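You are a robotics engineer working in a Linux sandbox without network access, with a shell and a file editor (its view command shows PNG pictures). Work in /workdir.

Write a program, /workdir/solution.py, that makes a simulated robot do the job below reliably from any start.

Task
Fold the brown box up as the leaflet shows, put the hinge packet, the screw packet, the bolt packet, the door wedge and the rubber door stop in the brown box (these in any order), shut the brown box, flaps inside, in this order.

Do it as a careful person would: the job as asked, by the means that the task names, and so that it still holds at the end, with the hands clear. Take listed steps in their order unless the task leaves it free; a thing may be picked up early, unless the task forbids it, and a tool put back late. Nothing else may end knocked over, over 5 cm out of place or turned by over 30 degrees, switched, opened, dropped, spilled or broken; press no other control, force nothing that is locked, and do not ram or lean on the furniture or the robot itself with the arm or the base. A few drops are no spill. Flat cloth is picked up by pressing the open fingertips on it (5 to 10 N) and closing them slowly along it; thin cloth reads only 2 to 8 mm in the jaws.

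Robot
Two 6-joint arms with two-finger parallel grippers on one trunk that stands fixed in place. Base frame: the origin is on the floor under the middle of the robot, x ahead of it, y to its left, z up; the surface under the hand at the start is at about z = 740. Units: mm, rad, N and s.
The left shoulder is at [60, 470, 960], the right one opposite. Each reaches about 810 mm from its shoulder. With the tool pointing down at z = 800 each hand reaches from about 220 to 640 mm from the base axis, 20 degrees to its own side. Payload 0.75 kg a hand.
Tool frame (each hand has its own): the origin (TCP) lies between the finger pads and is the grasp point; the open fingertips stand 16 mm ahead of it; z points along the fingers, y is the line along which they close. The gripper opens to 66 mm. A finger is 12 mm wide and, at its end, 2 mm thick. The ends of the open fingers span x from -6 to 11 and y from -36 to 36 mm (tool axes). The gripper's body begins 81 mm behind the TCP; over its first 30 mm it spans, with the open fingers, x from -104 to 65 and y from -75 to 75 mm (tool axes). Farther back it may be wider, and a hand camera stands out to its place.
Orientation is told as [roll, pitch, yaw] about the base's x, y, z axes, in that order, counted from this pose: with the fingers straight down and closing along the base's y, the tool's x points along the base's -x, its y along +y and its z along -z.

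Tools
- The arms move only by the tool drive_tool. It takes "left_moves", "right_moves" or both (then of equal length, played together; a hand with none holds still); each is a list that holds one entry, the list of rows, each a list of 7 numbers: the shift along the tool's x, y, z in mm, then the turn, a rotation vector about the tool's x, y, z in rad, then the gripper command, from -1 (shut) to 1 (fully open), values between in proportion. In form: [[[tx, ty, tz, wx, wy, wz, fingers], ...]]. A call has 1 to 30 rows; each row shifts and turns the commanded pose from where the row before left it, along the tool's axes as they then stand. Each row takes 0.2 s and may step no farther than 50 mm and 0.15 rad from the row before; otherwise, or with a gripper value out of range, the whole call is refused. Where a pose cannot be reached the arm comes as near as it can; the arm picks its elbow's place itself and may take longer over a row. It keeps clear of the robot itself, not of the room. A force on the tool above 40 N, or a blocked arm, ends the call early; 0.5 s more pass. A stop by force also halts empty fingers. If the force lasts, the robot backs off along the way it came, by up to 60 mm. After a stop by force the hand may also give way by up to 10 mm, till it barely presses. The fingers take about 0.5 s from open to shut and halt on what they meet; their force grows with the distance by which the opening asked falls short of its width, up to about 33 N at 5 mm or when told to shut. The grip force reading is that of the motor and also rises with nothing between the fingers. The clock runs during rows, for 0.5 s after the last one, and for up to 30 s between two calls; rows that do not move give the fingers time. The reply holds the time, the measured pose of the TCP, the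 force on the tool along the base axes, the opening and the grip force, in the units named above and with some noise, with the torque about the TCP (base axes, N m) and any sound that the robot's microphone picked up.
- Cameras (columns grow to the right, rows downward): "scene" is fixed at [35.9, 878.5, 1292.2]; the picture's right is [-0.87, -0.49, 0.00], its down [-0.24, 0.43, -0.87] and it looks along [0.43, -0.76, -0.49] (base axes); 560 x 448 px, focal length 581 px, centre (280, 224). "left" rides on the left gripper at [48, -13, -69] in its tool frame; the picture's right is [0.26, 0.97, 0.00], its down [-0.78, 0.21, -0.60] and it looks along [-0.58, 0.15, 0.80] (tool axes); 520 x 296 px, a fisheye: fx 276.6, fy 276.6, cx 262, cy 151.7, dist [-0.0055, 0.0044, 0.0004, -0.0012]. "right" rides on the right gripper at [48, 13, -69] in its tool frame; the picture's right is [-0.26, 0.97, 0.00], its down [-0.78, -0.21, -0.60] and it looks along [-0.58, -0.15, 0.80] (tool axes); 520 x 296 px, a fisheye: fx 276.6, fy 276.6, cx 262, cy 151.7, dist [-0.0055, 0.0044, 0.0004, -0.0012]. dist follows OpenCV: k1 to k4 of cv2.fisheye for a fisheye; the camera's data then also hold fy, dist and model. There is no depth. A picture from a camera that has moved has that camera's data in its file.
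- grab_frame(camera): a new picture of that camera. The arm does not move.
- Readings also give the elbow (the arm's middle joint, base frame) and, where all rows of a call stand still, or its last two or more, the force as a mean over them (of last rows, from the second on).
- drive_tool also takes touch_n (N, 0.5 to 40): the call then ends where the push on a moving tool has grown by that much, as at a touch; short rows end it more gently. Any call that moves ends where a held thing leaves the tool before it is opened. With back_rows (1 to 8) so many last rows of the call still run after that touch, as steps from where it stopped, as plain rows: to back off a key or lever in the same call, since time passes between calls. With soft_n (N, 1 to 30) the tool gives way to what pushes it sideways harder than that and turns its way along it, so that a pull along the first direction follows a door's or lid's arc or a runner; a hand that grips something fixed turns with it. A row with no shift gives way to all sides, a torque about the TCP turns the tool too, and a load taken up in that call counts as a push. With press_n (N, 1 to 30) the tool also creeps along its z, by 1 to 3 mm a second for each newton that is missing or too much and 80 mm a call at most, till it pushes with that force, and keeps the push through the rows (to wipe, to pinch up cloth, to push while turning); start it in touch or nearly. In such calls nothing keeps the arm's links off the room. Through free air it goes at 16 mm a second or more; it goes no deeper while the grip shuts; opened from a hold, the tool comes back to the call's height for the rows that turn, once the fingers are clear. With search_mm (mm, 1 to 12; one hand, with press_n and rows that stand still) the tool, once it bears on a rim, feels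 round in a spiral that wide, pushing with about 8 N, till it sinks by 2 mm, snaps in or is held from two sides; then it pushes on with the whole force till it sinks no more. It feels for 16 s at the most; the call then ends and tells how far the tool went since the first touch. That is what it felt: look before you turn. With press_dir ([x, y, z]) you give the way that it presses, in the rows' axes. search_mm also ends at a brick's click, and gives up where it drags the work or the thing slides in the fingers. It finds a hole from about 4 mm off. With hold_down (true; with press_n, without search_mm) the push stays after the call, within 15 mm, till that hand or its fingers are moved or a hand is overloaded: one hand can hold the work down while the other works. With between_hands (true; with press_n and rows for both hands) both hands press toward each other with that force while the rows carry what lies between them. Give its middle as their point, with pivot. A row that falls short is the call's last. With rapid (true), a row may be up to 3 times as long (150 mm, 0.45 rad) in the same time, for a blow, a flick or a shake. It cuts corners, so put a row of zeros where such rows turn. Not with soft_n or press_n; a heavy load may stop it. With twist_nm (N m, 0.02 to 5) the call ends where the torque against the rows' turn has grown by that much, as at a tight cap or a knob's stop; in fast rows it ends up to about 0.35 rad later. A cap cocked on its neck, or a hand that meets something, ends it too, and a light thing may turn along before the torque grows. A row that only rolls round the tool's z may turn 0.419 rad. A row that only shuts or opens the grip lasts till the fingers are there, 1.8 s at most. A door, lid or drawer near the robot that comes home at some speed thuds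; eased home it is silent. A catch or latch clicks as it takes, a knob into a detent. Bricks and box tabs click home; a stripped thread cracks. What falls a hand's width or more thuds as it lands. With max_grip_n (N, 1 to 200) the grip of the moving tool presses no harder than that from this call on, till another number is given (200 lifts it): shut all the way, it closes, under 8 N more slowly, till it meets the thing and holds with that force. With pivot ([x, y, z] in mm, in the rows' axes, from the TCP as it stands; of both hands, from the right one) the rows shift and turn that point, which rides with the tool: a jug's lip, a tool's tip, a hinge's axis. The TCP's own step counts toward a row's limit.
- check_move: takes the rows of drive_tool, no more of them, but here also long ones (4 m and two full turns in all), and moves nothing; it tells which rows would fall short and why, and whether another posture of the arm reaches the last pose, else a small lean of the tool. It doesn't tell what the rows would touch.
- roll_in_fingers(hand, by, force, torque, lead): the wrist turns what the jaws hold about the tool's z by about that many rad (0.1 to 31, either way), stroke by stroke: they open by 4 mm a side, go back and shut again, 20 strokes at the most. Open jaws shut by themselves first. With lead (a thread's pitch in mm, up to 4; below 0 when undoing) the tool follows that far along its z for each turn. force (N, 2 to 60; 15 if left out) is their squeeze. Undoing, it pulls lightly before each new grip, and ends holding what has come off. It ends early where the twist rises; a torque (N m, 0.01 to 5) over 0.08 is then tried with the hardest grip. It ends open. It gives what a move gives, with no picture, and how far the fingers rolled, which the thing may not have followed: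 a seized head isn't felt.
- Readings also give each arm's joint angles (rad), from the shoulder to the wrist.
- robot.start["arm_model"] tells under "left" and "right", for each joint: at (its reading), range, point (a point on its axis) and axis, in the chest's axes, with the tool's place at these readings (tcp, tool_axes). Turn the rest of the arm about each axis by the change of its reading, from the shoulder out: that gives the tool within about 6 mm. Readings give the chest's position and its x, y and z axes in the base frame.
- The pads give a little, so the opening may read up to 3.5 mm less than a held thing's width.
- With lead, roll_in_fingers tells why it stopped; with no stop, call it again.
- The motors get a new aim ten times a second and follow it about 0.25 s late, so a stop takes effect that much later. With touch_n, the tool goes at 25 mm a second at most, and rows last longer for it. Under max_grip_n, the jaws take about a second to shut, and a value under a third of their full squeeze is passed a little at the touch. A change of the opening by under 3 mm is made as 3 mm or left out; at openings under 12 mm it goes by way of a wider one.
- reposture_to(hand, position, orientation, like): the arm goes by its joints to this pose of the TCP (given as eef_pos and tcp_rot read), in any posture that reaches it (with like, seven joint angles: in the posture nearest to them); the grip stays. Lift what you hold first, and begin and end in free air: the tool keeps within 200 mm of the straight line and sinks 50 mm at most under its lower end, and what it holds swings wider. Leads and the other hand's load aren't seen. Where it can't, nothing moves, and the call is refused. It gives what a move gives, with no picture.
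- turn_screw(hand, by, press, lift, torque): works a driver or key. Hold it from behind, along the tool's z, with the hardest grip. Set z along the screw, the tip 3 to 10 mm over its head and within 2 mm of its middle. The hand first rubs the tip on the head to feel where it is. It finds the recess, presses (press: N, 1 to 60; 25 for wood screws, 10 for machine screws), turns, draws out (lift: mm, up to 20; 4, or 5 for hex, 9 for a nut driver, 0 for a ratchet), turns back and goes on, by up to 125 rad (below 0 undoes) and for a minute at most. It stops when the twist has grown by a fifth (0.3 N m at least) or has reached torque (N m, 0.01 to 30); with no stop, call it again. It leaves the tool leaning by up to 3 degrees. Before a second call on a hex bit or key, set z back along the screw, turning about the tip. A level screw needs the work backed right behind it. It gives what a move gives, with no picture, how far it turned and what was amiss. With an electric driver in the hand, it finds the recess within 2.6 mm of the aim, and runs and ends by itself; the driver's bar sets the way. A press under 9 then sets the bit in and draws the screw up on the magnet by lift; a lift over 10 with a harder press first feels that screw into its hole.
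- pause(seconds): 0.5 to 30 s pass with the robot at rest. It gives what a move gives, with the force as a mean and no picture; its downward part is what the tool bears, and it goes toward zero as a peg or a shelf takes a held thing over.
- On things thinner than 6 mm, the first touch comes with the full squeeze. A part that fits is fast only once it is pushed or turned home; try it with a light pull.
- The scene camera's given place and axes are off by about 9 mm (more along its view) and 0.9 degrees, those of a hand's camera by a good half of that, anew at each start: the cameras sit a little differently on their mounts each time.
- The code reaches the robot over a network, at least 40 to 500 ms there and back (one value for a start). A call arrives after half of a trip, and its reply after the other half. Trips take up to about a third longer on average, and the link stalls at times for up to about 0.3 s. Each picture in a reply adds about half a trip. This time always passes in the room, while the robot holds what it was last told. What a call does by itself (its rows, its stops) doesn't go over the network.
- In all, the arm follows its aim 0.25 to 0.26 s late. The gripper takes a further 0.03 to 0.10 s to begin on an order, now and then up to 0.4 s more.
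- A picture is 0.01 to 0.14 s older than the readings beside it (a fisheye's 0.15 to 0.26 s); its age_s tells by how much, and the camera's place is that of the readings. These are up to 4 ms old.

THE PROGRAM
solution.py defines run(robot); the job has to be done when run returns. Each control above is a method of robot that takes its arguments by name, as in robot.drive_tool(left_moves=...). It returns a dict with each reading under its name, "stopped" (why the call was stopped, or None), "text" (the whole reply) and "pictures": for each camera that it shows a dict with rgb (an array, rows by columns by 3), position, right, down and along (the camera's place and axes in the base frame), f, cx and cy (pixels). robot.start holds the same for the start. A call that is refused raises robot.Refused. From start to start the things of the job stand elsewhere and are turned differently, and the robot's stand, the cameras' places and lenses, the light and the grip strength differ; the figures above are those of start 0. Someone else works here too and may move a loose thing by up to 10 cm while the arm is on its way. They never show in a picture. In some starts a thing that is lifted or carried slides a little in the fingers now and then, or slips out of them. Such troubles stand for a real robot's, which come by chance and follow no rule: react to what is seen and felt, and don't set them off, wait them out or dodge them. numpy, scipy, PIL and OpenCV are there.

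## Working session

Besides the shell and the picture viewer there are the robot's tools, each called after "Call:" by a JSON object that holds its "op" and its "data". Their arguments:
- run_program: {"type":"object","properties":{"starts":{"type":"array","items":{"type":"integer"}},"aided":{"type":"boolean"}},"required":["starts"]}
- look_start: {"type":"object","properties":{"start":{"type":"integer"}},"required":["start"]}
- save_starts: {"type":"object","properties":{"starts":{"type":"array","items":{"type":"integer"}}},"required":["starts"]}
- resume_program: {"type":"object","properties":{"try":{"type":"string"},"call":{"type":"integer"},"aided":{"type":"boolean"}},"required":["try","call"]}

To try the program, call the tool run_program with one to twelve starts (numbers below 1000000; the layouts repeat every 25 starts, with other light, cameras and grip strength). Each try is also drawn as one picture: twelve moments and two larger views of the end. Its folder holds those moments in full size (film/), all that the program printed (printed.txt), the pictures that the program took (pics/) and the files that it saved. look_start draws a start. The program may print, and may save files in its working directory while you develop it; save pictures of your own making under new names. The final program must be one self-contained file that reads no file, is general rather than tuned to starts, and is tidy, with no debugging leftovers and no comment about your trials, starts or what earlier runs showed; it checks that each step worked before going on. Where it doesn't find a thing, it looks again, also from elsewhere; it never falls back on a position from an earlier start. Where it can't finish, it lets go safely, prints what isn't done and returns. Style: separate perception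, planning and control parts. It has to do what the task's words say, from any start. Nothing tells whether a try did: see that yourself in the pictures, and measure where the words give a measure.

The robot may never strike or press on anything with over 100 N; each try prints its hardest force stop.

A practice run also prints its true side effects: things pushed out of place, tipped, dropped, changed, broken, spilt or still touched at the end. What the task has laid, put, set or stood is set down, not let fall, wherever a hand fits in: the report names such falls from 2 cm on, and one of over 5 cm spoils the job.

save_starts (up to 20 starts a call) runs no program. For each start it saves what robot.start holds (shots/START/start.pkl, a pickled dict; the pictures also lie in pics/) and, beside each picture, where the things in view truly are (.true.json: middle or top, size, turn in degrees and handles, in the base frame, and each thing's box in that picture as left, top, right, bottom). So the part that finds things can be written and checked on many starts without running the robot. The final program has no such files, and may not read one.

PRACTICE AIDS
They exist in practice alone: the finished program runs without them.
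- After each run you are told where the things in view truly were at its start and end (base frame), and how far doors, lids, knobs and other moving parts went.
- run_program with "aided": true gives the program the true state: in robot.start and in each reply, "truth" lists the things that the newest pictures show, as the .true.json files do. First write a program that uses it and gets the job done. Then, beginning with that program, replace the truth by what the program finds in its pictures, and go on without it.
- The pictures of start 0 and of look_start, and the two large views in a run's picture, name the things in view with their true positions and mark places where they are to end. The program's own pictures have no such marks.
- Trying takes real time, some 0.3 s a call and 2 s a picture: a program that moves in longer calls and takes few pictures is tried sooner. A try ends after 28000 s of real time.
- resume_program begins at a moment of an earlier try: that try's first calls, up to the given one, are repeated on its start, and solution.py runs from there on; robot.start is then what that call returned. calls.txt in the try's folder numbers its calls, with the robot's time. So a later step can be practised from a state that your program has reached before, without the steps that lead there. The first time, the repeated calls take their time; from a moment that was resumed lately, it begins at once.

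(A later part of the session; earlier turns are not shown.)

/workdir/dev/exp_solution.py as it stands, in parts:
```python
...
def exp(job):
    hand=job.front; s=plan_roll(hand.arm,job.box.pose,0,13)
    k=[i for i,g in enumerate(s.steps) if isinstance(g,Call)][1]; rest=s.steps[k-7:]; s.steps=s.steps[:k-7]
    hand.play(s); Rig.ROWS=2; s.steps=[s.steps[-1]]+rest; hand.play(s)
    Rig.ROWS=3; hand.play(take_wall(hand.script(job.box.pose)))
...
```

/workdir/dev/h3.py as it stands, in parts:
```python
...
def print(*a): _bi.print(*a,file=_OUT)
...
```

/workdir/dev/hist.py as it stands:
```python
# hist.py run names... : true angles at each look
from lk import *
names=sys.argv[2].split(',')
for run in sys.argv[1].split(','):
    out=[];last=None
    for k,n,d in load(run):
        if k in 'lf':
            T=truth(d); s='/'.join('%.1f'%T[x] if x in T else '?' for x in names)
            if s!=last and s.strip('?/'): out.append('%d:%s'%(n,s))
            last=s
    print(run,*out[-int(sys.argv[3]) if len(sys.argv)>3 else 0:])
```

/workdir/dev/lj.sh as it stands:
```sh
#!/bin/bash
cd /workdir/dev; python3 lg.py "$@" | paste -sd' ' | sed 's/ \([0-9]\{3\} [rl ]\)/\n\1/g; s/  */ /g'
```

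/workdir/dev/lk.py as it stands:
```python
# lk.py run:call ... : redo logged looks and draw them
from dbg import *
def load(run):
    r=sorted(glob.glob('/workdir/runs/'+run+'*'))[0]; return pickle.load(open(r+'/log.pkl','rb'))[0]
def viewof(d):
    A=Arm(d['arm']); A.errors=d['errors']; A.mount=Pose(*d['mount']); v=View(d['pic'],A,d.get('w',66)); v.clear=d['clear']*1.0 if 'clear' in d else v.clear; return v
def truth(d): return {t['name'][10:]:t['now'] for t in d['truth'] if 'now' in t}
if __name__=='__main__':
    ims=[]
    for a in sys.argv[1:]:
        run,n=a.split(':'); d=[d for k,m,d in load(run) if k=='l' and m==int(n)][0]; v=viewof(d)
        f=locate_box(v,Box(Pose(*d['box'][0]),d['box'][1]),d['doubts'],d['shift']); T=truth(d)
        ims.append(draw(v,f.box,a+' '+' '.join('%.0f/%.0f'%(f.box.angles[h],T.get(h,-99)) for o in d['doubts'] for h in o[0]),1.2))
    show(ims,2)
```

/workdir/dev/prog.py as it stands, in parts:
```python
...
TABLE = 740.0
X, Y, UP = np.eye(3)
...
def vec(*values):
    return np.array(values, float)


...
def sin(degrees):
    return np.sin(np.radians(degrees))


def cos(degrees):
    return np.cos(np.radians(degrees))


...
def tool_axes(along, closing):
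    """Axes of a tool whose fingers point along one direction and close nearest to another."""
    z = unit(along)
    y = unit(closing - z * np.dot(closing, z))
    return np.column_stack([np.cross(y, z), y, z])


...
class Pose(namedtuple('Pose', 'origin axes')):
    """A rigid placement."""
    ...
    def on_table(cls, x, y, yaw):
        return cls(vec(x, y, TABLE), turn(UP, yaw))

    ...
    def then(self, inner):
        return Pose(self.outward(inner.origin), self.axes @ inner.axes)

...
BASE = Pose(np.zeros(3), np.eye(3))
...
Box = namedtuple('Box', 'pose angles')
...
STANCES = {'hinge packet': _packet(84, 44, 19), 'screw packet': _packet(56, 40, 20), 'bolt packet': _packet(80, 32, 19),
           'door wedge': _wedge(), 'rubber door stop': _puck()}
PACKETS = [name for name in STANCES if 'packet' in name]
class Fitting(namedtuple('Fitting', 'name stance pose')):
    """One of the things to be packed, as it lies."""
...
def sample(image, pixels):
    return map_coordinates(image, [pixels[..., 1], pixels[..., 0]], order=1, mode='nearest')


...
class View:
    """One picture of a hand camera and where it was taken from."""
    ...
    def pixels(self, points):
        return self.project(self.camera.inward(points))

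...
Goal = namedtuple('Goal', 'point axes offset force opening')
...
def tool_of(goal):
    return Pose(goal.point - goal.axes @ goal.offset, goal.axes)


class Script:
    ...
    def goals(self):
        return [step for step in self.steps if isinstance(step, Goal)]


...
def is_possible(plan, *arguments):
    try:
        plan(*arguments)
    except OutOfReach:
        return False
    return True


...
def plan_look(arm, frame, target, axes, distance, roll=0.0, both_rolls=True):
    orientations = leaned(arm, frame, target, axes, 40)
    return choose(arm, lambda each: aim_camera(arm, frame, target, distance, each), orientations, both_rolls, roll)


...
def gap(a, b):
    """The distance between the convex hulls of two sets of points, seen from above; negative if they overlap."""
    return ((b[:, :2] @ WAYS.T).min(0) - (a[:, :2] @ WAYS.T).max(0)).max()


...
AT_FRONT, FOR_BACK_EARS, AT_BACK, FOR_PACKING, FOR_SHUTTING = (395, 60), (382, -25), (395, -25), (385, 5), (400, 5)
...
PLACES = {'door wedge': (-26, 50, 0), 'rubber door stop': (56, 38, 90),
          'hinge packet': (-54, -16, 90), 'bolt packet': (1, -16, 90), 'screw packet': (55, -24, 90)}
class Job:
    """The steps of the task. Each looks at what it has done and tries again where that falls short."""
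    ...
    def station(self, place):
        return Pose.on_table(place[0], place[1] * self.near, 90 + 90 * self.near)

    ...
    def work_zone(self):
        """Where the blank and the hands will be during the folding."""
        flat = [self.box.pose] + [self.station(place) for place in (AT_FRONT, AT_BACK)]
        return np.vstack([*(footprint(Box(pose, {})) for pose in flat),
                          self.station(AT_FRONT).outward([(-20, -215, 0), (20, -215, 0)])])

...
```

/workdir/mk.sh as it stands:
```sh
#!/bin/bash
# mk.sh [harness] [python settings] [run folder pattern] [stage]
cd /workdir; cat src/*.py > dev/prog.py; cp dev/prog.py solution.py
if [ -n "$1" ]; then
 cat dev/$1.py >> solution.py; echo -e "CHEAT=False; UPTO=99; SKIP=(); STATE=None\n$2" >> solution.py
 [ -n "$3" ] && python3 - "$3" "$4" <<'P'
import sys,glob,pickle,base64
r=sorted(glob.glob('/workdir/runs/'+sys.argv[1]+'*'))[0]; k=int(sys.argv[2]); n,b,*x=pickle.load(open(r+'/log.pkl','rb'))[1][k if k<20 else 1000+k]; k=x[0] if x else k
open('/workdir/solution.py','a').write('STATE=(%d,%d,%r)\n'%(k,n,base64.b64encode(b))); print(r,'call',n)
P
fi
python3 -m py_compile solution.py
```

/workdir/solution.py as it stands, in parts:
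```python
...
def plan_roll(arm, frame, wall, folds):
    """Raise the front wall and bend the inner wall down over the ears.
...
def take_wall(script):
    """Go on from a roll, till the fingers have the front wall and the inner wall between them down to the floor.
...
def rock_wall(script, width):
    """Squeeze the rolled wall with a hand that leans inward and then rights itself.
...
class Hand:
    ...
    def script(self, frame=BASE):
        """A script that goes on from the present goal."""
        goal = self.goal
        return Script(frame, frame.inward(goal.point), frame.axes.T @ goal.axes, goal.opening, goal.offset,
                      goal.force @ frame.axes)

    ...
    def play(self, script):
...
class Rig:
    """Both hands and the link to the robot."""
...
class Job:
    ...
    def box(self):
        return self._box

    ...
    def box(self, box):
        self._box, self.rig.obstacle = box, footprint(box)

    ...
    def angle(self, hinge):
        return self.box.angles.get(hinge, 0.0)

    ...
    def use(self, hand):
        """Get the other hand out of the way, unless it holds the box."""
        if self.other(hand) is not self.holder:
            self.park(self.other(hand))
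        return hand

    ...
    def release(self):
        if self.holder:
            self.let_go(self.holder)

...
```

```bash
cd /workdir/dev; cat > st.py <<'E'
# helpers: rebuild a Job from a logged state
from dbg import *
def jobof(run,k):
    r=sorted(glob.glob('/workdir/runs/'+run+'*'))[0]; L,S=pickle.load(open(r+'/log.pkl','rb'))
    d=pickle.loads(S[k][1])
    class R: start={**d['reply'],'pictures':{h:dict(position=[0,0,0],right=X,down=Y,along=UP) for h in('left','right')}}
    job=Job(R); job.box=Box(Pose(*d['box'][0]),d['box'][1]); job.near=d['near']
    job.packed={k:Fitting(k,STANCES[k][v[2]],Pose(*v[3])) for k,v in dict(d['packed']).items()}
    job.fittings={k:Fitting(k,STANCES[k][v[2]],Pose(*v[3])) for k,v in d['fit'].items()}
    for h in job.rig.hands:
        e,m,c,g,l=d['hands'][h.name]; h.arm.errors=e; h.arm.mount=Pose(*m); h.command=Pose(*c); h.goal=Goal(*g)
    return job,L,S
E
cat > t1.py <<'E'
from st import *
job,L,S=jobof('070_start30',1)
zone=job.work_zone()
for name in PLACES:
  s=1 if name in PACKETS else -1
  for x,y in ((541,340),(440,400),(340,440)):
    f=Fitting(name,STANCES[name][0],Pose.on_table(x,y*s,90 if s>0 else 180))
    print(name,x,y,round(gap(f.corners,zone)),[int(is_possible(job.plan_packing,f,job.station((FOR_PACKING[0]+d,FOR_PACKING[1])))) for d in range(-30,37,6)])
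E
python3 t1.py
```

```text
door wedge 541 340 79 [1, 0, 0, 0, 0, 0, 0, 0, 0, 0, 0, 0]
door wedge 440 400 110 [1, 1, 1, 1, 1, 1, 0, 0, 0, 0, 0, 0]
door wedge 340 440 150 [1, 1, 1, 1, 1, 1, 0, 0, 0, 0, 0, 0]
rubber door stop 541 340 91 [1, 1, 1, 1, 1, 1, 1, 1, 1, 1, 1, 1]
rubber door stop 440 400 109 [1, 1, 1, 1, 1, 1, 1, 1, 1, 1, 1, 1]
rubber door stop 340 440 150 [1, 1, 1, 1, 1, 1, 1, 1, 1, 1, 1, 1]
hinge packet 541 340 -3 [1, 1, 1, 1, 1, 1, 1, 1, 0, 0, 0, 0]
hinge packet 440 400 11 [1, 1, 1, 1, 1, 1, 1, 1, 0, 0, 0, 0]
hinge packet 340 440 51 [1, 1, 1, 1, 1, 1, 1, 1, 0, 0, 0, 0]
bolt packet 541 340 3 [1, 1, 1, 1, 1, 1, 1, 1, 1, 1, 1, 1]
bolt packet 440 400 13 [1, 1, 1, 1, 1, 1, 1, 1, 1, 1, 1, 1]
bolt packet 340 440 53 [1, 1, 1, 1, 1, 1, 1, 1, 1, 1, 1, 1]
screw packet 541 340 7 [1, 1, 1, 1, 1, 1, 1, 1, 1, 1, 1, 1]
screw packet 440 400 25 [1, 1, 1, 1, 1, 1, 1, 1, 1, 1, 1, 1]
screw packet 340 440 65 [1, 1, 1, 1, 1, 1, 1, 1, 1, 1, 1, 1]
```

```bash
cd /workdir/dev; cat > t2.py <<'E'
from st import *
import json
job,L,S=jobof('070_start33',1)
pics={d['arm']:d['pic'] for k,n,d in L if k=='f'}
P=[]
for f in glob.glob('../shots/*/pics/*scene.true.json')+glob.glob('../shots/*/*scene*.true.json'):
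    T=json.load(open(f)); T=T['things'] if isinstance(T,dict) else T
    P+=[(t['name'],*t['centre'][:2]) for t in T if t['name'] in STANCES]
for n in STANCES:
    a=np.array([p[1:] for p in P if p[0]==n]); print(n,len(a),a.min(0),a.max(0))
h=job.rig.left; arm=h.arm
G=np.array([(x,y,TABLE) for x in range(200,781,20) for y in range(-60,621,20)],float)
G=G[(np.hypot(G[:,0]-60,G[:,1]-470)<730)&~((G[:,0]>660)&(G[:,1]<140))]
ring=np.array([(45*cos(a),45*sin(a),z) for a in range(0,360,30) for z in (0,20)])
v=View(pics['left'],arm)
def cover(x,y,cl,d=380,roll=0):
    try: sc=plan_look(arm,BASE,vec(x,y,TABLE),tool_axes(-UP,cl),d,roll)
    except OutOfReach: return None
    v.camera=tool_of(sc.goals[-1]).then(arm.mount)
    px=v.pixels(G[:,None]+ring); ok=(sample(v.clear,px)>0.5).all(1)
    return ok&(v.lens['f']/np.linalg.norm(G-v.camera.origin,axis=1)>0.6)
C={}
for x in range(300,701,40):
  for y in range(0,561,40):
    for nm,cl in (('X',X),('Y',Y)):
        a=cover(x,y,cl,roll=-1); b=cover(x,y,cl,roll=1)
        if a is not None: C[x,y,nm]=a&b
def pr(c):
    for x in range(780,199,-20): print('%3d'%x,''.join(' ' if not (m:=(G[:,0]==x)&(G[:,1]==y)).any() else str(min(9,c[m][0])) for y in range(620,-61,-20)))
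pr(sum(cover(x,y,c)*1 for x,y,c in ((430, 400, X), (330, 400, Y), (560, 330, Y), (450, 280, -X), (450, 520, X), (540, 80, Y), (330, 100, Y))))
W=np.array([sum(np.exp(-((p[1]-g[0])**2+(abs(p[2])-g[1])**2)/5000) for p in P) for g in G])+0.15
cnt=np.zeros(len(G),int)
for i in range(12):
    w=W*0.04**cnt; k=max(C,key=lambda k:(w*C[k]).sum()); cnt+=C[k]; print(k,(cnt==0).sum(),(cnt<2).sum(),round((W*(cnt>0)).sum()/W.sum(),3))
pr(cnt)
E
python3 t2.py
```

```text
hinge packet 25 [226. 295.] [657. 542.]
screw packet 25 [262. 197.] [729. 525.]
bolt packet 25 [244. 257.] [706. 586.]
door wedge 25 [ 282. -498.] [ 576. -199.]
rubber door stop 25 [ 243. -479.] [642.  96.]
780   000000000000                     
760 000001000000000000                 
740 000111000000000000000              
720 000111000000000111100000           
700 0001111000001111111000000          
680 0000111001222222111000000          
660 00012221111222222200000111111      
640 000012211123222222000001111111     
620 0000122111132222210000011111111    
600 000001211112222221000000111222100  
580 0000012111112222211000001222221000 
560 00001121112122222110000222222220000
540 00001133222112223211112322221111100
520 00012223222212233433222211111111111
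500 11122223222223443322222221111111000
480 11122223223332433332222222222100000
460 11122223432222433332223331111100000
440 11122223322223433332223222111100000
420 11122212322223333333212222111100000
400 11121111232223333332111222111100000
380 11111111232222333221000233111100000
360 00000112232221111111002222211100000
340 00000022233111111000122222211110000
320 01110122223111113121222222221111011
300 11111122223211123221111111111111110
280 11111122223211012211111111111000000
260 11111222223210012211111111000000000
240 11111222112210112221111000000000000
220 11111001112221112221000000000000000
200 11100000001110112211000000000000000
(380, 360, 'Y') 786 947 0.448
(540, 360, 'X') 661 911 0.655
(420, 480, 'Y') 568 876 0.768
(620, 280, 'X') 472 837 0.859
(300, 360, 'Y') 406 782 0.913
(660, 280, 'Y') 371 682 0.933
(500, 320, 'X') 352 623 0.949
(340, 0, 'Y') 243 594 0.962
(500, 560, 'Y') 196 572 0.973
(500, 40, 'Y') 126 529 0.982
(300, 440, 'Y') 118 466 0.983
(700, 400, 'Y') 98 414 0.986
780   000112221222                     
760 000000122222333221                 
740 000000133333343222111              
720 000000023333344222111111           
700 0100001233333444222332221          
680 1111111123333443333332221          
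660 11112232233343433222221111111      
640 222222322344433222222222211122     
620 2222233223333342223322211111111    
600 222223311223333433322111111111111  
580 2222322122333334322232111211111110 
560 22213332223332233333322111111111100
540 21123332223122355422211000111111100
520 11123332212234455332221001111111100
500 11123332122344445442221001111111111
480 11113222233334444333332211112222222
460 11112222113333335223332211122222221
440 11121122224343335433333211122221111
420 10111222234443345322222112221111111
400 11111222244453445332111221112111111
380 11121122334443334321122111112111111
360 11222233223343334333211111011111111
340 11222122223343434321111101221111111
320 11111222233343322113322332222111111
300 01122222333233333323233332222111111
280 12333333222223444323332222111111000
260 12333322222223332211111111111000000
240 12332222221112111111111111100000000
220 13222221111000011111111100000000000
200 12221111000000011011110000000000000
```

```bash
cd /workdir; sed -n '/^== 5/,$p' runs/070_start49/out.txt | cut -c1-170 | head -60
```

```text
== 5 roll the front wall call 222 t 583.8 real 1290 cpu 96
232 l 399,57,180 d[-3.  4.] 0 s0.96/190 *fw 1/-0 *wt 5/7 *iw 1/5
241 l 401,55,180 d[-4.  4.] 0 s0.95/173 *fw -1/-0 *wt 18/10 *iw 6/13
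251 l 400,48,180 d[-3.  4.] 0 s0.99/165 *fw -2/-0 *wt 26/11 *iw 9/23
257 l 402,51,180 d[-3.  4.] 0 s0.97/124 
   ! 262 stopped in row 11 (left hand): the held thing left the tool; the commanded pose is now the measured one None
   ! 263 stopped in row 1 (left hand): the held thing left the tool; the commanded pose is now the measured one None
280 l 402,45,-179 d[-2.  5.] 0 s0.99/186 *fw 52/52 *wt 41/26 *iw 61/76
287 l 406,49,-179 d[-4.  5.] 0 s0.98/95 iw 61/76
308 l 406,43,-178 d[-2.  4.] 0 s0.99/185 *fw 52/52 *wt 40/26 *iw 62/77
314 l 407,46,-178 d[-2.  4.] 0 s0.97/96 iw 62/77
334 l 413,33,-178 d[-3.  5.] 1 s0.99/186 *fw 52/52 *wt 42/24 *iw 58/77
341 l 396,60,180 d[-2.  3.] 0 s0.98/167 wt 43/24 iw 59/77
346 l 398,61,180 d[-3.  4.] 0 s0.97/97 iw 59/77
367 l 404,51,-178 d[-3.  4.] -0 s0.99/185 *fw 53/52 *wt 44/26 *iw 59/77
372 l 406,55,-178 d[-3.  3.] 0 s0.97/92 iw 58/77
392 l 409,49,-177 d[-2.  5.] 1 s0.98/184 *fw 52/52 *wt 41/26 *iw 63/77
397 l 412,51,-177 d[-4.  5.] 1 s0.97/95 iw 62/77
417 l 416,45,-175 d[-2.  5.] 0 s0.99/183 *fw 52/52 *wt 39/26 *iw 62/77
422 l 419,48,-176 d[-3.  5.] 1 s0.96/96 iw 61/77
442 l 424,39,-174 d[-3.  5.] -0 s0.99/183 *fw 52/52 *wt 40/26 *iw 61/77
448 l 397,62,-179 d[-3.  5.] 0 s0.98/143 wt 40/26 iw 62/77
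454 l 399,66,-180 d[-3.  4.] 1 s0.97/97 iw 61/77
474 l 402,80,-179 d[-3.  5.] 1 s0.98/184 *fw 52/52 *wt 42/25 *iw 62/77
479 l 403,83,-179 d[-3.  4.] -0 s0.97/95 iw 61/77
499 l 408,74,-177 d[-2.  4.] 0 s0.98/185 *fw 52/52 *wt 44/26 *iw 58/77
504 l 409,76,-177 d[-3.  3.] 0 s0.97/95 iw 58/77
525 l 414,68,-176 d[-3.  4.] -0 s0.99/185 *fw 53/52 *wt 45/26 *iw 59/77
530 l 415,69,-176 d[-3.  4.] -0 s0.97/94 iw 59/77
rolling the front wall till its tabs click home: the inner wall has jammed between the fingers
548 l 418,56,-176 d[-3.  4.] 0 s0.99/181 *fw 52/52 *wt 42/19 *iw 57/77
553 l 421,59,-176 d[-3.  4.] 0 s0.97/95 iw 56/77
573 l 426,52,-174 d[-2.  4.] 0 s0.98/185 *fw 53/52 *wt 45/25 *iw 58/77
FAILED 573 Trouble('rolling the front wall till its tabs click home did not succeed')
```

```bash
cd /workdir; dev/lj.sh 070_start49 257 308 lm | cut -c1-170; for s in 29 32; do sed -n '/^== 5/,/^== 6/p' runs/070_start$s/out.txt | cut -c1-170; done
```

```text
257 look [401.8 50.8 738.8] 180 {}
258 l [0 -191 18] [0 -191 18] z[-0 38] F[5 -1 3] w0.0 g25 
259 l [-4 -114 65] [-4 -99 67] z[-0 8] F[6 -8 4] w15.4 g0 
260 l [-7 -118 68] [-7 -53 67] z[0 -0] F[5 -9 3] w65.2 g0 
261 l [-7 -121 37] [-7 -55 36] z[0 -0] F[-3 3 9] w66.0 g0 
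262 l [-2 -84 23] [-2 -64 23] z[0 1] F[-2 2 3] w20.4 g4 stopped in row 11 (left hand): the held thing left the tool;
263 l [-2 -85 22] [-2 -65 22] z[-0 1] F[2 -1 1] w19.9 g2 stopped in row 1 (left hand): the held thing left the tool; 
264 l [-2 -85 21] [-2 -65 21] z[-0 1] F[-5 4 4] w20.1 g3 
265 l [-4 -85 13] [-3 -61 14] z[-1 1] F[4 -6 7] w24.0 g3 
266 267 
268 269 l [-3 -88 8] [-3 -60 4] z[-0 -7] F[4 -6 6] w27.8 g4 
270 l [-2 -87 6] [-1 -65 7] z[-0 2] F[-2 4 -0] w22.0 g29 
271 l [-2 -90 8] [-2 -63 4] z[-0 -8] F[5 -7 8] w27.3 g0 
272 l [-2 -87 6] [-2 -66 7] z[-1 2] F[-7 5 0] w21.3 g29 
273 l [-2 -90 7] [-2 -63 4] z[-0 -8] F[5 -7 8] w26.7 g0 
274 l [-1 -88 6] [-1 -67 7] z[-1 2] F[-6 5 1] w20.9 g29 
275 l [-1 -89 6] [-1 -68 5] z[-0 -3] F[3 -4 5] w20.9 g29 
276 l [-1 -89 6] [-1 -68 5] z[-0 -3] F[3 -3 5] w21.1 g13 
277 l [-1 -89 6] [-1 -68 5] z[-0 -3] F[3 -4 5] w21.2 g7 
278 l [-1 -111 83] [-0 -45 80] z[-1 -2] F[0 1 -3] w66.0 g0 
279 l [-4 -122 196] [62 -122 195] z[-1 2] F[-4 5 -0] w66.0 g0 
280 look [401.8 45.3 738.6] -179 {'front wall': 52, 'wall top': 41, 'inner wall': 61}
281 l [57 -386 229] [59 -320 231] z[-1 2] F[-5 2 2] w66.0 g0 
282 283 
284 285 
286 l [-6 -183 176] [60 -183 175] z[-1 2] F[3 -3 -0] w66.0 g0 
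287 look [405.6 49.3 738.7] -179 {}
288 l [-3 -137 61] [-2 -86 102] z[-1 39] F[-1 0 2] w66.0 g0 
289 l [-1 -138 55] [-0 -86 96] z[-1 39] F[5 -3 2] w66.0 g0 
290 l [-1 -85 38] [-0 -33 79] z[-0 38] F[6 -9 -1] w66.0 g1 
291 l [-4 -90 36] [-4 -50 36] z[-1 -0] F[4 -2 3] w40.1 g2 
292 l [-4 -85 22] [-4 -67 22] z[-1 -0] F[-1 2 6] w18.3 g3 
293 l [-3 -85 5] [-3 -62 5] z[-1 -0] F[5 -5 5] w23.0 g2 
294 295 
296 297 l [-3 -89 9] [-3 -60 4] z[-1 -9] F[8 -8 14] w29.3 g0 
298 l [-4 -86 6] [-4 -63 7] z[-2 1] F[-6 5 5] w22.3 g29 
299 l [-4 -89 8] [-4 -62 4] z[-1 -9] F[6 -7 12] w27.5 g0 
300 l [-4 -87 6] [-4 -65 7] z[-1 1] F[-5 5 5] w21.7 g27 
301 l [-4 -89 9] [-4 -62 4] z[-1 -9] F[6 -7 12] w27.2 g0 
302 l [-4 -87 6] [-4 -65 7] z[-2 1] F[-6 5 2] w21.2 g32 
303 l [-3 -88 6] [-3 -67 5] z[-1 -3] F[3 -2 8] w21.0 g32 
304 l [-3 -88 6] [-3 -67 5] z[-1 -4] F[-1 2 7] w21.1 g13 
305 l [-3 -88 6] [-3 -67 4] z[-1 -4] F[0 -1 7] w21.2 g7 
306 l [-1 -112 83] [-1 -47 78] z[-2 -4] F[0 -1 -4] w65.6 g0 
307 l [-7 -124 193] [58 -124 191] z[-1 -0] F[-5 6 -1] w65.6 g0 
308 look [406. 43.2 738.4] -178 {'front wall': 52, 'wall top': 40, 'inner wall': 62}
== 5 roll the front wall call 244 t 604.5 real 1264 cpu 95
254 l 396,60,180 d[-1.  2.] 0 s0.99/195 *fw 0/-0 *wt 5/10 *iw 2/-0
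263 l 396,57,-180 d[1. 3.] 1 s0.97/184 *fw 0/-0 *wt 10/15 *iw 3/2
272 l 398,53,-180 d[-1.  3.] -0 s0.98/169 *fw -1/-0 *wt 20/20 *iw 5/4
277 l 399,55,-180 d[-1.  4.] 1 s0.98/126 
   ! 284 stopped in row 11 (left hand): the held thing left the tool; the commanded pose is now the measured one None
297 l 397,56,-179 d[-0.  5.] 0 s0.99/181 *fw 90/90 *wt 89/78 *iw 93/101
   ! 300 None click, click
302 l 396,57,-180 d[1. 4.] 1 s0.98/191 *fw 90/89 *wt 91/89 *iw 94/90
== 6 fold the wings and the flap of the lid call 302 t 749.8 real 1558 cpu 109
== 5 roll the front wall call 259 t 684.4 real 1414 cpu 104
269 l 396,61,180 d[5. 1.] 0 s0.99/199 *fw -0/-0 *wt 6/9 *iw 3/2
278 l 397,59,180 d[5. 2.] 0 s0.99/190 *fw 1/-0 *wt 12/14 *iw 3/5
287 l 398,55,179 d[5. 2.] 1 s0.99/176 *fw -1/-0 *wt 20/18 *iw 6/8
293 l 401,56,179 d[4. 4.] 1 s0.95/121 
   ! 298 stopped in row 11 (left hand): the held thing left the tool; the commanded pose is now the measured one None
311 l 403,51,179 d[6. 2.] -0 s0.96/185 *fw 90/90 *wt 87/77 *iw 93/102 fle 86/90
   ! 314 None click, click
316 l 401,52,179 d[8. 2.] -0 s0.96/187 *fw 89/89 *wt 91/89 *iw 94/90 fle 86/90
== 6 fold the wings and the flap of the lid call 316 t 829.5 real 1708 cpu 118
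```

```bash
cd /workdir; dev/lj.sh 070_start49 222 251 lm | cut -c1-170;  dev/lj.sh 070_start29 244 272 lm | cut -c1-170; cd dev; python3 hist.py 070_start25,070_start26,070_start27,070_start28,070_start29,070_start32,070_start41,070_start42,070_start49,063_start0,063_start13,063_start16,063_start17,063_start18,063_start2,063_start21,063_start4,063_start5,063_start7 "wall top,inner wall" | sed 's/ [0-9]*:[-0.?]*\/[-0.?]*\b//g' | cut -c1-200
```

```text
222 
223 224 l [2 -185 7] [2 -120 10] z[-0 3] F[-1 0 2] w65.6 g0 
225 l [3 -186 2] [3 -121 5] z[-0 3] F[2 1 33] w65.5 g0 
226 l [3 -185 2] [2 -122 4] z[0 2] F[8 -13 34] w62.5 g8 
227 l [1 -179 16] [1 -118 4] z[-0 -11] F[8 -10 22] w61.5 g9 
228 l [1 -172 30] [0 -118 4] z[-0 -25] F[9 -12 26] w59.8 g10 
229 l [0 -165 37] [-0 -117 4] z[-0 -34] F[10 -13 27] w58.1 g9 
230 l [0 -184 69] [0 -119 67] z[-0 -1] F[1 -0 -4] w65.5 g0 
231 l [-6 -241 147] [60 -241 147] z[0 17] F[-5 2 -1] w65.5 g0 
232 look [399.5 56.9 739.8] 180 {'front wall': 1, 'wall top': 5, 'inner wall': 1}
233 l [1 -187 12] [1 -121 15] z[-0 3] F[-1 -0 3] w65.5 g0 
234 l [1 -187 2] [1 -121 4] z[-0 2] F[-3 3 28] w65.5 g0 
235 l [1 -183 2] [1 -123 4] z[0 2] F[5 -10 26] w60.2 g7 
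236 l [1 -180 16] [1 -122 4] z[0 -11] F[9 -13 27] w58.9 g9 
237 l [-0 -171 28] [-0 -119 4] z[-0 -25] F[7 -13 26] w56.5 g8 
238 l [-0 -164 35] [-1 -119 4] z[0 -35] F[7 -10 25] w54.2 g6 
239 l [2 -184 73] [2 -119 71] z[0 -1] F[-0 0 -3] w65.0 g0 
240 l [-6 -238 148] [59 -238 148] z[0 17] F[-4 2 -2] w65.0 g0 
241 look [400.8 54.9 739.3] 180 {'front wall': -1, 'wall top': 18, 'inner wall': 6}
242 l [3 -185 28] [2 -120 28] z[0 -0] F[3 -2 2] w65.0 g0 
243 l [-1 -182 29] [-1 -117 29] z[-0 0] F[4 -3 1] w65.0 g0 
244 l [-0 -182 4] [-0 -117 4] z[-0 -0] F[3 -5 25] w64.7 g0 
245 l [-0 -179 4] [-0 -117 4] z[0 0] F[5 -10 26] w61.6 g8 
246 l [-0 -174 19] [-1 -117 4] z[-0 -14] F[9 -13 26] w59.2 g8 
247 l [-1 -164 30] [-1 -115 4] z[-0 -27] F[7 -13 27] w55.5 g7 
248 l [-2 -155 35] [-2 -114 4] z[-0 -37] F[7 -11 25] w51.5 g7 
249 l [1 -180 75] [2 -114 71] z[-0 -4] F[0 0 -3] w65.5 g0 
250 l [-6 -237 149] [59 -238 148] z[-0 17] F[-6 2 -1] w65.5 g0 
251 look [400. 48.2 739.1] 180 {'front wall': -2, 'wall top': 26, 'inner wall': 9}
244 
245 246 l [1 -185 7] [1 -119 10] z[0 3] F[0 -1 3] w66.1 g0 
247 l [1 -186 -0] [1 -120 3] z[0 2] F[-1 2 28] w65.5 g0 
248 l [1 -183 -0] [1 -122 2] z[0 2] F[7 -12 26] w60.8 g11 
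249 l [1 -179 15] [1 -121 3] z[0 -11] F[9 -12 26] w59.9 g11 
250 l [-0 -171 28] [-1 -118 3] z[-0 -25] F[7 -8 24] w58.5 g7 
251 l [-1 -164 36] [-2 -117 3] z[-0 -35] F[8 -13 27] w57.4 g6 
252 l [-0 -186 73] [-0 -120 71] z[0 -2] F[1 1 -4] w66.1 g0 
253 l [-5 -240 146] [61 -240 146] z[1 17] F[-6 2 -1] w66.1 g0 
254 look [395.7 59.6 739.7] 180 {'front wall': 0, 'wall top': 5, 'inner wall': 2}
255 l [0 -186 13] [0 -120 17] z[0 3] F[-1 0 2] w66.1 g0 
256 l [1 -187 -0] [2 -121 3] z[0 3] F[-1 1 24] w65.8 g0 
257 l [2 -183 0] [2 -123 2] z[1 2] F[6 -10 24] w59.6 g7 
258 l [1 -179 15] [1 -122 3] z[0 -12] F[9 -13 27] w58.5 g10 
259 l [-0 -170 28] [-0 -119 3] z[-0 -26] F[5 -10 25] w56.6 g7 
260 l [-0 -163 35] [-1 -118 3] z[-0 -34] F[8 -13 26] w55.2 g6 
261 l [0 -185 72] [0 -120 71] z[-0 -1] F[1 1 -4] w64.7 g0 
262 l [-3 -241 147] [61 -241 148] z[1 17] F[-3 2 -0] w64.7 g0 
263 look [396.3 57.2 739.8] -180 {'front wall': 0, 'wall top': 10, 'inner wall': 3}
264 l [-0 -185 23] [-0 -121 23] z[0 0] F[-2 -1 2] w64.7 g0 
265 l [1 -185 2] [1 -120 3] z[0 0] F[0 -2 26] w64.4 g0 
266 l [1 -179 3] [1 -120 3] z[0 0] F[6 -11 25] w59.4 g9 
267 l [1 -176 17] [1 -120 3] z[0 -14] F[6 -9 26] w57.7 g9 
268 l [1 -167 29] [0 -118 3] z[-0 -28] F[7 -12 27] w55.4 g7 
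269 l [-0 -159 35] [-1 -116 3] z[-0 -37] F[8 -12 26] w53.5 g6 
270 l [0 -182 77] [0 -116 72] z[0 -4] F[0 0 -3] w66.1 g0 
271 l [-5 -241 146] [62 -241 147] z[1 17] F[-5 3 -1] w66.1 g0 
272 look [397.8 53.5 739.2] -180 {'front wall': -1, 'wall top': 20, 'inner wall': 5}
070_start25 263:9.7/0.7 272:14.7/3.0 281:18.8/4.5 305:77.3/101.7 309:88.5/90.7 336:88.5/? 344:88.4/? 414:88.4/90.7 427:88.4/90.8 430:88.4/? 444:88.4/90.8 446:88.4/? 459:88.4/90.8 476:88.4/90.8 511:88.
070_start26 223:-0.0/? 243:10.0/-1.4 252:15.2/-1.2 261:19.2/-0.6 285:77.4/101.6 289:88.5/90.7 306:88.5/? 317:88.4/? 394:88.4/90.8 429:88.4/? 431:88.4/90.8 449:87.9/91.3 468:87.9/? 472:87.9/?
070_start27 81:-0.0/? 251:9.4/0.2 261:14.6/2.6 270:18.9/3.5 292:79.6/99.4 298:88.6/90.5 364:88.6/? 424:88.5/90.6 444:87.6/91.5 446:87.6/? 460:87.6/91.5 479:87.6/? 490:87.6/91.5 492:87.6/? 502:87.6/91.
070_start28 262:8.0/4.2 271:11.6/8.8 280:13.5/14.6 304:77.8/101.1 310:85.1/94.0 336:85.1/? 409:85.1/94.0 426:85.1/? 437:85.1/94.0 444:85.0/94.1 447:85.0/? 457:85.0/94.1 534:85.0/94.2
070_start29 254:9.9/-0.0 263:15.0/1.5 272:20.4/3.8 297:77.6/101.3 302:88.8/90.3 348:88.8/? 417:88.8/90.4 431:88.9/90.3 434:88.9/? 448:88.9/90.3 454:88.2/90.9 457:88.2/? 469:88.2/90.9 474:88.2/? 484:88
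070_start32 269:8.8/2.1 278:14.1/5.2 287:18.1/7.6 311:76.6/102.3 316:88.8/90.4 344:88.8/? 423:88.7/90.5 441:88.7/? 455:88.7/90.5 459:88.7/? 471:88.6/90.5 525:88.6/90.6 535:88.5/90.6
070_start41 232:9.2/1.9 241:13.6/3.6 250:16.3/4.9 272:78.8/100.2 276:88.6/90.6 388:88.0/91.2 399:87.9/91.2 409:87.9/? 411:87.9/91.2 426:87.9/? 436:87.9/91.2
070_start42 201:-0.1/-0.0 233:-0.1/? 252:9.4/0.2 261:14.4/1.8 270:19.2/4.1 295:78.5/100.4 300:88.0/91.2 347:87.9/? 405:87.1/92.0 427:87.1/? 434:87.1/92.0 437:87.1/? 450:87.1/92.0 452:87.1/? 464:87.1/9
070_start49 221:-0.0/? 232:7.2/5.4 241:10.2/13.0 251:11.1/23.1 280:25.9/76.376.1 308:25.7/76.776.6 334:23.6/76.9 341:23.6/76.876.8 367:25.7/77.177.0 392:25.7/77.177.0 417:25.8/77.177.0 442:25.8/77.2 4
063_start0 232:10.5/0.3 241:15.9/2.9 250:19.8/3.3 271:77.0/102.0 275:89.9/89.3 303:89.8/? 321:89.8/? 386:89.2/89.9 395:89.2/90.0 419:89.1/90.0 421:89.1/? 432:89.1/90.1 436:89.1/? 445:89.1/90.1 459:89.
063_start13 199:-0.1/-0.0 256:8.3/0.6 265:11.8/2.1 274:15.0/3.7 283:17.7/4.9 305:75.9/103.0 311:84.5/94.6 422:84.4/94.7 433:84.5/94.6 501:84.5/? 512:84.5/94.6 527:84.8/95.1 546:84.5/94.6
063_start16 201:0.0/? 221:9.9/-1.4 230:14.3/-1.2 244:15.8/0.6 272:35.0/36.836.8 304:30.4/41.341.3 331:30.6/41.3 336:30.7/41.341.4 361:31.5/45.946.0 392:29.9/68.168.0 417:32.6/71.671.5 443:30.8/63.163.
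063_start17 231:6.2/4.4 240:8.6/9.0 250:9.8/16.9 273:76.3/102.6 278:86.6/92.5 336:86.6/? 416:86.5/92.6 447:86.0/93.1 468:85.9/93.2 533:85.9/? 537:85.9/93.2 549:85.9/? 552:85.9/93.2 555:85.9/? 563:85.9
063_start18 261:10.1/0.7 283:45.9/63.863.7 310:28.0/59.459.4 333:26.4/55.5 338:26.4/55.655.6 362:22.3/78.678.5 389:23.3/67.567.5 414:22.8/81.3 419:22.8/81.181.1 444:18.8/80.880.8 470:21.9/74.174.1 500
063_start2 78:-0.0/? 115:-0.0/? 256:9.2/0.3 265:14.7/2.0 287:17.4/27.227.2 314:24.3/67.167.0 339:34.1/125.2 343:34.7/124.4 347:33.6/76.270.2 359:29.0/70.270.2 384:25.5/67.167.1 415:32.6/126.8 433:23.9
063_start21 249:9.6/1.2 258:15.0/3.8 267:20.5/5.6 289:77.0/101.9 294:89.0/90.1 419:88.9/90.2 453:88.4/90.8 466:88.4/? 470:88.4/90.8 511:88.4/? 513:88.4/90.8 527:88.4/? 537:88.1/?
063_start4 241:9.0/1.5 251:16.0/5.0 260:20.7/7.2 282:69.9/108.3 287:70.0/108.0 291:70.1/107.7 301:75.9/103.0 305:86.3/92.8 351:86.3/? 429:85.9/93.3 442:85.8/93.3 470:85.8/? 483:85.8/93.3 487:85.8/? 49
063_start5 222:8.9/-0.1 231:12.6/1.3 252:73.9/104.9 256:84.9/94.2 300:84.8/? 367:83.9/95.2 403:83.9/? 417:83.9/95.2 420:83.9/? 449:83.9/95.2 454:83.3/95.8
063_start7 254:9.7/1.0 278:76.0/102.8 283:85.9/93.2 407:85.8/93.3 437:85.3/93.8 492:85.3/? 504:85.3/93.8 515:85.3/? 518:85.3/93.8 523:85.3/? 526:85.3/93.8 529:85.3/? 532:85.3/93.8 545:85.3/? 548:85.3/
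```

```bash
cd /workdir; cat dev/x4.py; cat dev/ed.py; cat > dev/x6.py <<'E'
def exp(self):
    hand=self.front; Rig.ROWS=3
    folds=self.angle('wall top')+self.angle('inner wall')
    hand.play(plan_roll(hand.arm,self.box.pose,self.angle('front wall'),folds))
    hand.play(take_wall(hand.script(self.box.pose)))
    Rig.ROWS=30; self.release(); Rig.ROWS=4
    self.use(hand).play(rock_wall(hand.script(self.box.pose),23))
    Rig.ROWS=30
Job.steps=lambda self:[(0,0)]*5+[('exp',lambda:exp(self))]
Job.recover=lambda self:None
E
./mk.sh h3 "SPY={5:WALLS+('left side','right side','left front ear','right front ear')}" 070_start49 257; cat dev/x6.py >> solution.py
```

```text
def exp(job):
    hand=job.front; hand.play(plan_roll(hand.arm,job.box.pose,0,13))
    hand.play(take_wall(hand.script(job.box.pose)))
    job.release(); job.use(hand); job.let_go(hand)
    options = [dict(zip(WALLS, (wall, total * share, total * (1 - share)))) for wall in range(0, 61, 10) for total, share in ((15, 0.9), (30, 0.8), (50, 0.7), (75, 0.6), (100, 0.5), (115, 0.45))]
    job.look(hand, (0, -70, 20), doubts=[options])
    job.roll_front_wall()
_steps=Job.steps
Job.steps=lambda job:_steps(job)[:5]+[('exp',lambda:exp(job))]
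def sub(path,a,b,n=1):
    path='/workdir/src/'+{'a':'a_head','c':'c_model','d':'d_vision','e':'e_plan','f':'f_control','h':'h_job','H':'../dev/h3'}[path]+'.py'
    s=open(path).read(); assert s.count(a)>=1,(path,a); open(path,'w').write(s.replace(a,b,n))
def cut(path,a,b,new):
    p='/workdir/src/'+{'a':'a_head','c':'c_model','d':'d_vision','e':'e_plan','f':'f_control','h':'h_job','H':'../dev/h3'}[path]+'.py'
    s=open(p).read(); i=s.index(a); j=s.index(b,i) if b else len(s); open(p,'w').write(s[:i]+new+s[j:])
/workdir/runs/070_start49 call 257
```

Call:
{"op": "resume_program", "data": {"try": "070_start49", "call": 257, "aided": true}}

```text
start 49: the program ran to its end; ended at 736 s after 78 calls; force stops 0; side effects: kit box is still touched; kit box front is still touched; kit box inner is still touched; picture: runs/071_start49/film.png
truly, at the start (base frame, mm): brown box middle [458.0, 38.0, 741.0], turned 165.0 degrees; hinge packet middle [429.0, 379.0, 749.0], turned 146.0 degrees; brown box inside top [458.0, 37.0, 743.0], turned 165.0 degrees; screw packet middle [535.0, 305.0, 750.0], turned -151.0 degrees; bolt packet middle [244.0, 422.0, 749.0], turned 70.0 degrees; door wedge middle [395.0, -388.0, 750.0], turned -118.0 degrees; rubber door stop middle [582.0, -386.0, 750.0], turned -121.0 degrees; brown box right front ear middle [360.0, 176.0, 741.0], turned to -0.0 degrees (shut 90.0, open 0.0); brown box inner wall middle [499.0, 193.0, 741.0], turned to -0.0 degrees (shut 90.0, open 0.0); brown box wall top middle [492.0, 167.0, 741.0], turned to -0.0 degrees (shut 90.0, open 0.0); brown box front wall middle [485.0, 141.0, 741.0], turned to -0.0 degrees (shut 90.0, open 0.0); brown box right side middle [332.0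, 72.0, 741.0], turned to 0.0 degrees (shut 90.0, open 0.0); brown box right back ear middle [305.0, -29.0, 741.0], turned to 0.0 degrees (shut 90.0, open 0.0); brown box right lid wing middle [288.0, -133.0, 741.0], turned to 0.0 degrees (shut 90.0, open 0.0); brown box left front ear middle [612.0, 109.0, 741.0], turned to -0.0 degrees (shut 90.0, open 0.0); brown box back wall middle [431.0, -64.0, 741.0], turned to -0.0 degrees (shut 90.0, open 0.0)
truly, at the end (base frame, mm): brown box middle [397.0, 57.0, 753.0], turned -180.0 degrees; hinge packet middle [429.0, 379.0, 749.0], turned 146.0 degrees; brown box inside top [397.0, 56.0, 755.0], turned -180.0 degrees; screw packet middle [535.0, 305.0, 750.0], turned -151.0 degrees; bolt packet middle [294.0, 424.0, 749.0], turned 90.0 degrees; door wedge middle [399.0, -419.0, 750.0], turned 180.0 degrees; rubber door stop middle [582.0, -386.0, 750.0], turned -121.0 degrees; brown box front wall middle [397.0, 141.0, 765.0], turned to 90.3 degrees (shut 90.0, open 0.0); brown box inner wall middle [397.0, 130.0, 775.0], turned to 126.0 degrees (shut 90.0, open 0.0); brown box wall top middle [397.0, 143.0, 792.0], turned to 31.8 degrees (shut 90.0, open 0.0); brown box left front ear middle [475.0, 139.0, 767.0], turned to 89.8 degrees (shut 90.0, open 0.0); brown box right front ear middle [318.0, 138.0, 767.0], turned to 89.8 degrees (shut 90.0, open 0.0); brown box left side middle [504.0, 61.0, 777.0], turned to 87.2 degrees (shut 90.0, open 0.0); brown box right side middle [289.0, 61.0, 777.0], turned to 87.3 degrees (shut 90.0, open 0.0); brown box left back ear middle [478.0, -19.0, 789.0], turned to 83.9 degrees (shut 90.0, open 0.0); brown box right back ear middle [316.0, -19.0, 789.0], turned to 84.5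 degrees (shut 90.0, open 0.0)
truly, parts that move: brown box right front ear turns from 90 (shut) to 0 (open) degrees: -0 at the start, -31.5 to 159.1 on the way, 89.8 at the end; brown box inner wall turns from 90 (shut) to 0 (open) degrees: -0 at the start, -0 to 126 on the way, 126 at the end; brown box wall top turns from 90 (shut) to 0 (open) degrees: -0 at the start, -0 to 49 on the way, 31.8 at the end; brown box front wall turns from 90 (shut) to 0 (open) degrees: -0 at the start, -0.2 to 90.9 on the way, 90.3 at the end; brown box right side turns from 90 (shut) to 0 (open) degrees: 0 at the start, 0 to 150.3 on the way, 87.3 at the end; brown box right back ear turns from 90 (shut) to 0 (open) degrees: 0 at the start, -31.8 to 160.1 on the way, 84.5 at the end; brown box right lid wing turns from 90 (shut) to 0 (open) degrees: 0 at the start, 0 to 0.3 on the way, 0.3 at the end; brown box left front ear turns from 90 (shut) to 0 (open) degrees: -0 at the start, -24.4 to 158 on the way, 89.8 at the end
```

```bash
cd /workdir; R=$(ls -d runs/* | tail -1); cat $R/out.txt | cut -c1-150; dev/lj.sh ${R#runs/} 257 420 lm | cut -c1-190
```

```text
start 21:56:14
== 5 exp call 257 t None real 0 cpu 2
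   ! 306 stopped in row 3 (left hand): the held thing left the tool; the commanded pose is now the measured one None
== end call 335 t 736.1 real 170 cpu 4 rows 127
258 l [28 -175 153] [44 -171 156] z[6 9] F[0 -0 2] w16.5 g0 -> 399,55,741 y180 t0 ls85.3 rs86.5 fle83.7 rfe84.5 fw0.1
260 l [35 -171 136] [35 -171 136] z[9 19] F[-0 1 3] w0.0 g25 -> 399,55,741 y180 t0 ls85.3 rs86.5 iw23.1 fle83.7 rfe84.5
262 l [25 -173 116] [25 -173 116] z[7 28] F[-1 1 2] w0.0 g25 -> 399,55,741 y180 t0 iw23.1 ls85.3 rs86.5 wt11.0 fw0.1 rfe84.5
264 l [7 -185 98] [7 -185 98] z[2 36] F[-1 0 2] w0.0 g25 -> 399,55,741 y180 t0 iw23.1 ls85.3 rs86.5 wt11.0 fw0.0 fle83.7
266 l [0 -190 32] [0 -190 32] z[-0 38] F[-1 0 2] w0.0 g25 -> 399,55,741 y180 t0 iw23.1 wt11.0 fw0.0 ls85.3 rs86.5 fle83.7
268 l [-1 -190 19] [-1 -190 19] z[-0 38] F[4 0 3] w0.0 g26 -> 399,55,741 y180 t0 iw23.1 wt11.0 fw0.0 ls85.3 rs86.5 fle83.7
270 l [-1 -192 2] [-1 -192 2] z[-1 38] F[4 -1 5] w0.0 g25 -> 399,55,741 y180 t0 iw23.1 wt11.0 fw0.0 ls85.3 rs86.5 fle83.7
272 l [-5 -186 2] [-5 -186 2] z[-1 38] F[5 -4 3] w0.0 g25 -> 399,55,741 y180 t0 iw23.1 wt11.0 fw0.0 ls85.3 rs86.5 fle83.7
274 l [-3 -161 11] [-3 -161 11] z[-1 38] F[-0 -4 -3] w0.0 g25 -> 399,55,741 y180 t0 iw33.9 wt16.6 fw1.6 fle83.7 ls85.3 rs86.5
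276 l [-3 -150 30] [-3 -150 30] z[-1 38] F[0 -2 -6] w0.0 g25 -> 399,55,741 y180 t0 iw35.7 wt18.8 fw11.8 fle83.7 rfe84.5 ls85.3
278 l [-3 -142 40] [-3 -142 40] z[-1 33] F[1 -2 -5] w0.0 g25 -> 399,55,741 y180 t0 iw39.8 wt21.2 fw17.3 fle83.7 rfe84.5 ls85.3
280 l [-2 -136 46] [-2 -136 46] z[-0 27] F[2 -4 -0] w0.0 g25 -> 399,55,741 y180 t0 iw40.9 wt22.1 fw22.5 fle83.7 rfe84.5 ls85.3
282 l [-3 -130 53] [-3 -130 53] z[-0 23] F[1 -4 -5] w0.0 g25 -> 399,55,741 y180 t0 iw40.8 wt22.5 fw30.4 fle83.7 rfe84.5 ls85.3
284 l [-3 -120 60] [-3 -120 60] z[-0 18] F[7 -9 3] w0.0 g25 -> 399,54,741 y180 t0 iw40.2 wt22.5 fw40.4 fle83.7 rfe84.5 ls85.3
286 l [-3 -112 64] [-3 -110 64] z[0 13] F[7 -7 4] w1.5 g0 -> 399,54,741 y180 t0 iw42.5 wt23.3 fw49.6 fle83.7 rfe84.5 ls85.3
288 l [-3 -115 65] [-3 -99 68] z[0 8] F[6 -8 4] w15.5 g0 -> 399,54,741 y180 t0 iw42.9 wt23.6 fw59.2 fle84.7 rfe85.4 ls84.7
290 l [-3 -117 68] [-3 -88 70] z[-0 3] F[6 -7 3] w29.1 g0 -> 399,54,741 y180 t0 iw41.1 wt22.6 fw69.3 fle86.2 rfe86.7 ls84.1
292 l [-3 -121 71] [-3 -73 71] z[0 0] F[5 -6 3] w47.6 g0 -> 399,54,741 y180 t0 iw35.8 wt19.7 fw84.3 fle88.7 rfe88.8 ls83.9
294 l [-5 -119 68] [-5 -54 68] z[0 -0] F[6 -9 3] w65.0 g0 -> 399,54,741 y180 t0 wt25.0 iw43.9 fw90.8 fle93.8 rfe95.0 ls83.8
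296 l [-5 -115 59] [-5 -50 60] z[-0 0] F[4 -8 5] w65.1 g0 -> 399,54,741 y180 t0 wt33.3 iw51.7 fw90.8 fle93.8 rfe95.0 ls83.8
298 l [-5 -116 45] [-5 -50 45] z[0 -0] F[-3 1 10] w65.3 g0 -> 399,54,741 y180 t0 wt49.0 iw63.1 fw90.9 fle94.8 rfe96.9 ls84.1
300 l [-5 -120 36] [-5 -54 36] z[0 -0] F[-3 4 10] w65.8 g1 -> 399,54,741 y180 t0 wt48.5 fw90.6 iw84.7 fle93.0 rfe93.0 ls85.0
302 l [-1 -97 31] [-1 -56 30] z[1 -1] F[4 -3 4] w41.2 g0 -> 399,55,741 y180 t0 wt46.3 iw93.7 fw87.8 fle89.3 rfe89.3 ls85.5
304 l [-1 -91 25] [-1 -57 25] z[1 -0] F[-1 3 7] w33.2 g2 -> 399,55,741 y180 t0 iw101.5 wt46.3 fw88.5 fle89.4 rfe89.4 ls85.8
306 l [-0 -85 21] [-0 -63 21] z[0 0] F[1 -2 1] w22.3 g3 stopped in row 3 (left hand): the held thing left the tool; -> 399,55,741 y180 t0 iw108.3 fw89.1 wt48.8 fle89.5 rfe89.5 ls86.7
308 l [-1 -85 20] [-1 -64 21] z[-0 1] F[-4 5 3] w20.6 g4 -> 399,55,741 y180 t0 iw110.8 fw89.3 wt48.7 fle89.5 rfe89.5 ls86.8
310 l [-2 -85 17] [-1 -62 17] z[-0 1] F[6 -8 7] w22.7 g4 -> 399,55,741 y180 t0 iw113.6 fw89.4 wt44.9 fle89.6 rfe89.6 ls86.9
312 l [-2 -85 14] [-2 -62 14] z[-0 1] F[4 -7 8] w22.8 g4 -> 399,55,741 y180 t0 iw115.7 fw89.6 wt44.5 fle89.6 rfe89.6 ls87.0
314 -> 399,54,741 y180 t0 iw116.6 fw89.7 wt44.4 fle89.6 rfe89.6 ls87.1
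316 -> 399,54,741 y180 t0 iw116.6 fw89.7 wt44.3 fle89.6 rfe89.6 ls87.1
318 -> 400,54,741 y180 t0 iw116.6 fw89.7 wt44.3 fle89.6 rfe89.6 ls87.1 rs87.1
320 -> 400,54,741 y180 t0 iw116.6 fw89.7 wt44.3 fle89.6 rfe89.6 ls87.1 rs87.1
322 -> 400,54,741 y180 t0 iw116.6 fw89.7 wt44.3 fle89.6 rfe89.6 ls87.1 rs87.1
324 -> 400,54,741 y180 t0 iw116.7 fw89.7 wt44.3 fle89.6 rfe89.6 ls87.1 rs87.1
326 l [-1 -87 7] [-1 -60 4] z[-0 -6] F[4 -6 3] w27.5 g2 -> 399,57,742 y-180 t0 iw113.4 fw88.8 wt38.1 fle89.5 rfe89.5 ls87.1 rs87.1
328 l [-1 -87 7] [-1 -60 4] z[-0 -7] F[5 -7 7] w27.8 g4 -> 399,57,741 y-180 t0 iw113.4 fw89.7 wt37.8 fle89.6 rfe89.6 ls87.1 rs87.1
330 l [1 -86 7] [1 -64 4] z[-0 -6] F[-6 7 -0] w22.3 g30 -> 396,57,742 y180 t0 fw90.3 iw125.7 wt31.8 fle89.8 rfe89.8 ls87.0 rs87.1
332 l [0 -87 6] [1 -65 6] z[-0 -1] F[-5 5 0] w22.2 g29 -> 397,57,749 y-180 t5 fw90.3 iw125.8 wt31.8 fle89.8 rfe89.8 ls87.1 rs87.2
334 l [1 -87 6] [1 -65 7] z[-0 2] F[-6 4 2] w22.0 g29 -> 397,57,753 y-180 t8 fw90.3 iw126.0 wt31.8 fle89.8 rfe89.8 ls87.2 rs87.3
```

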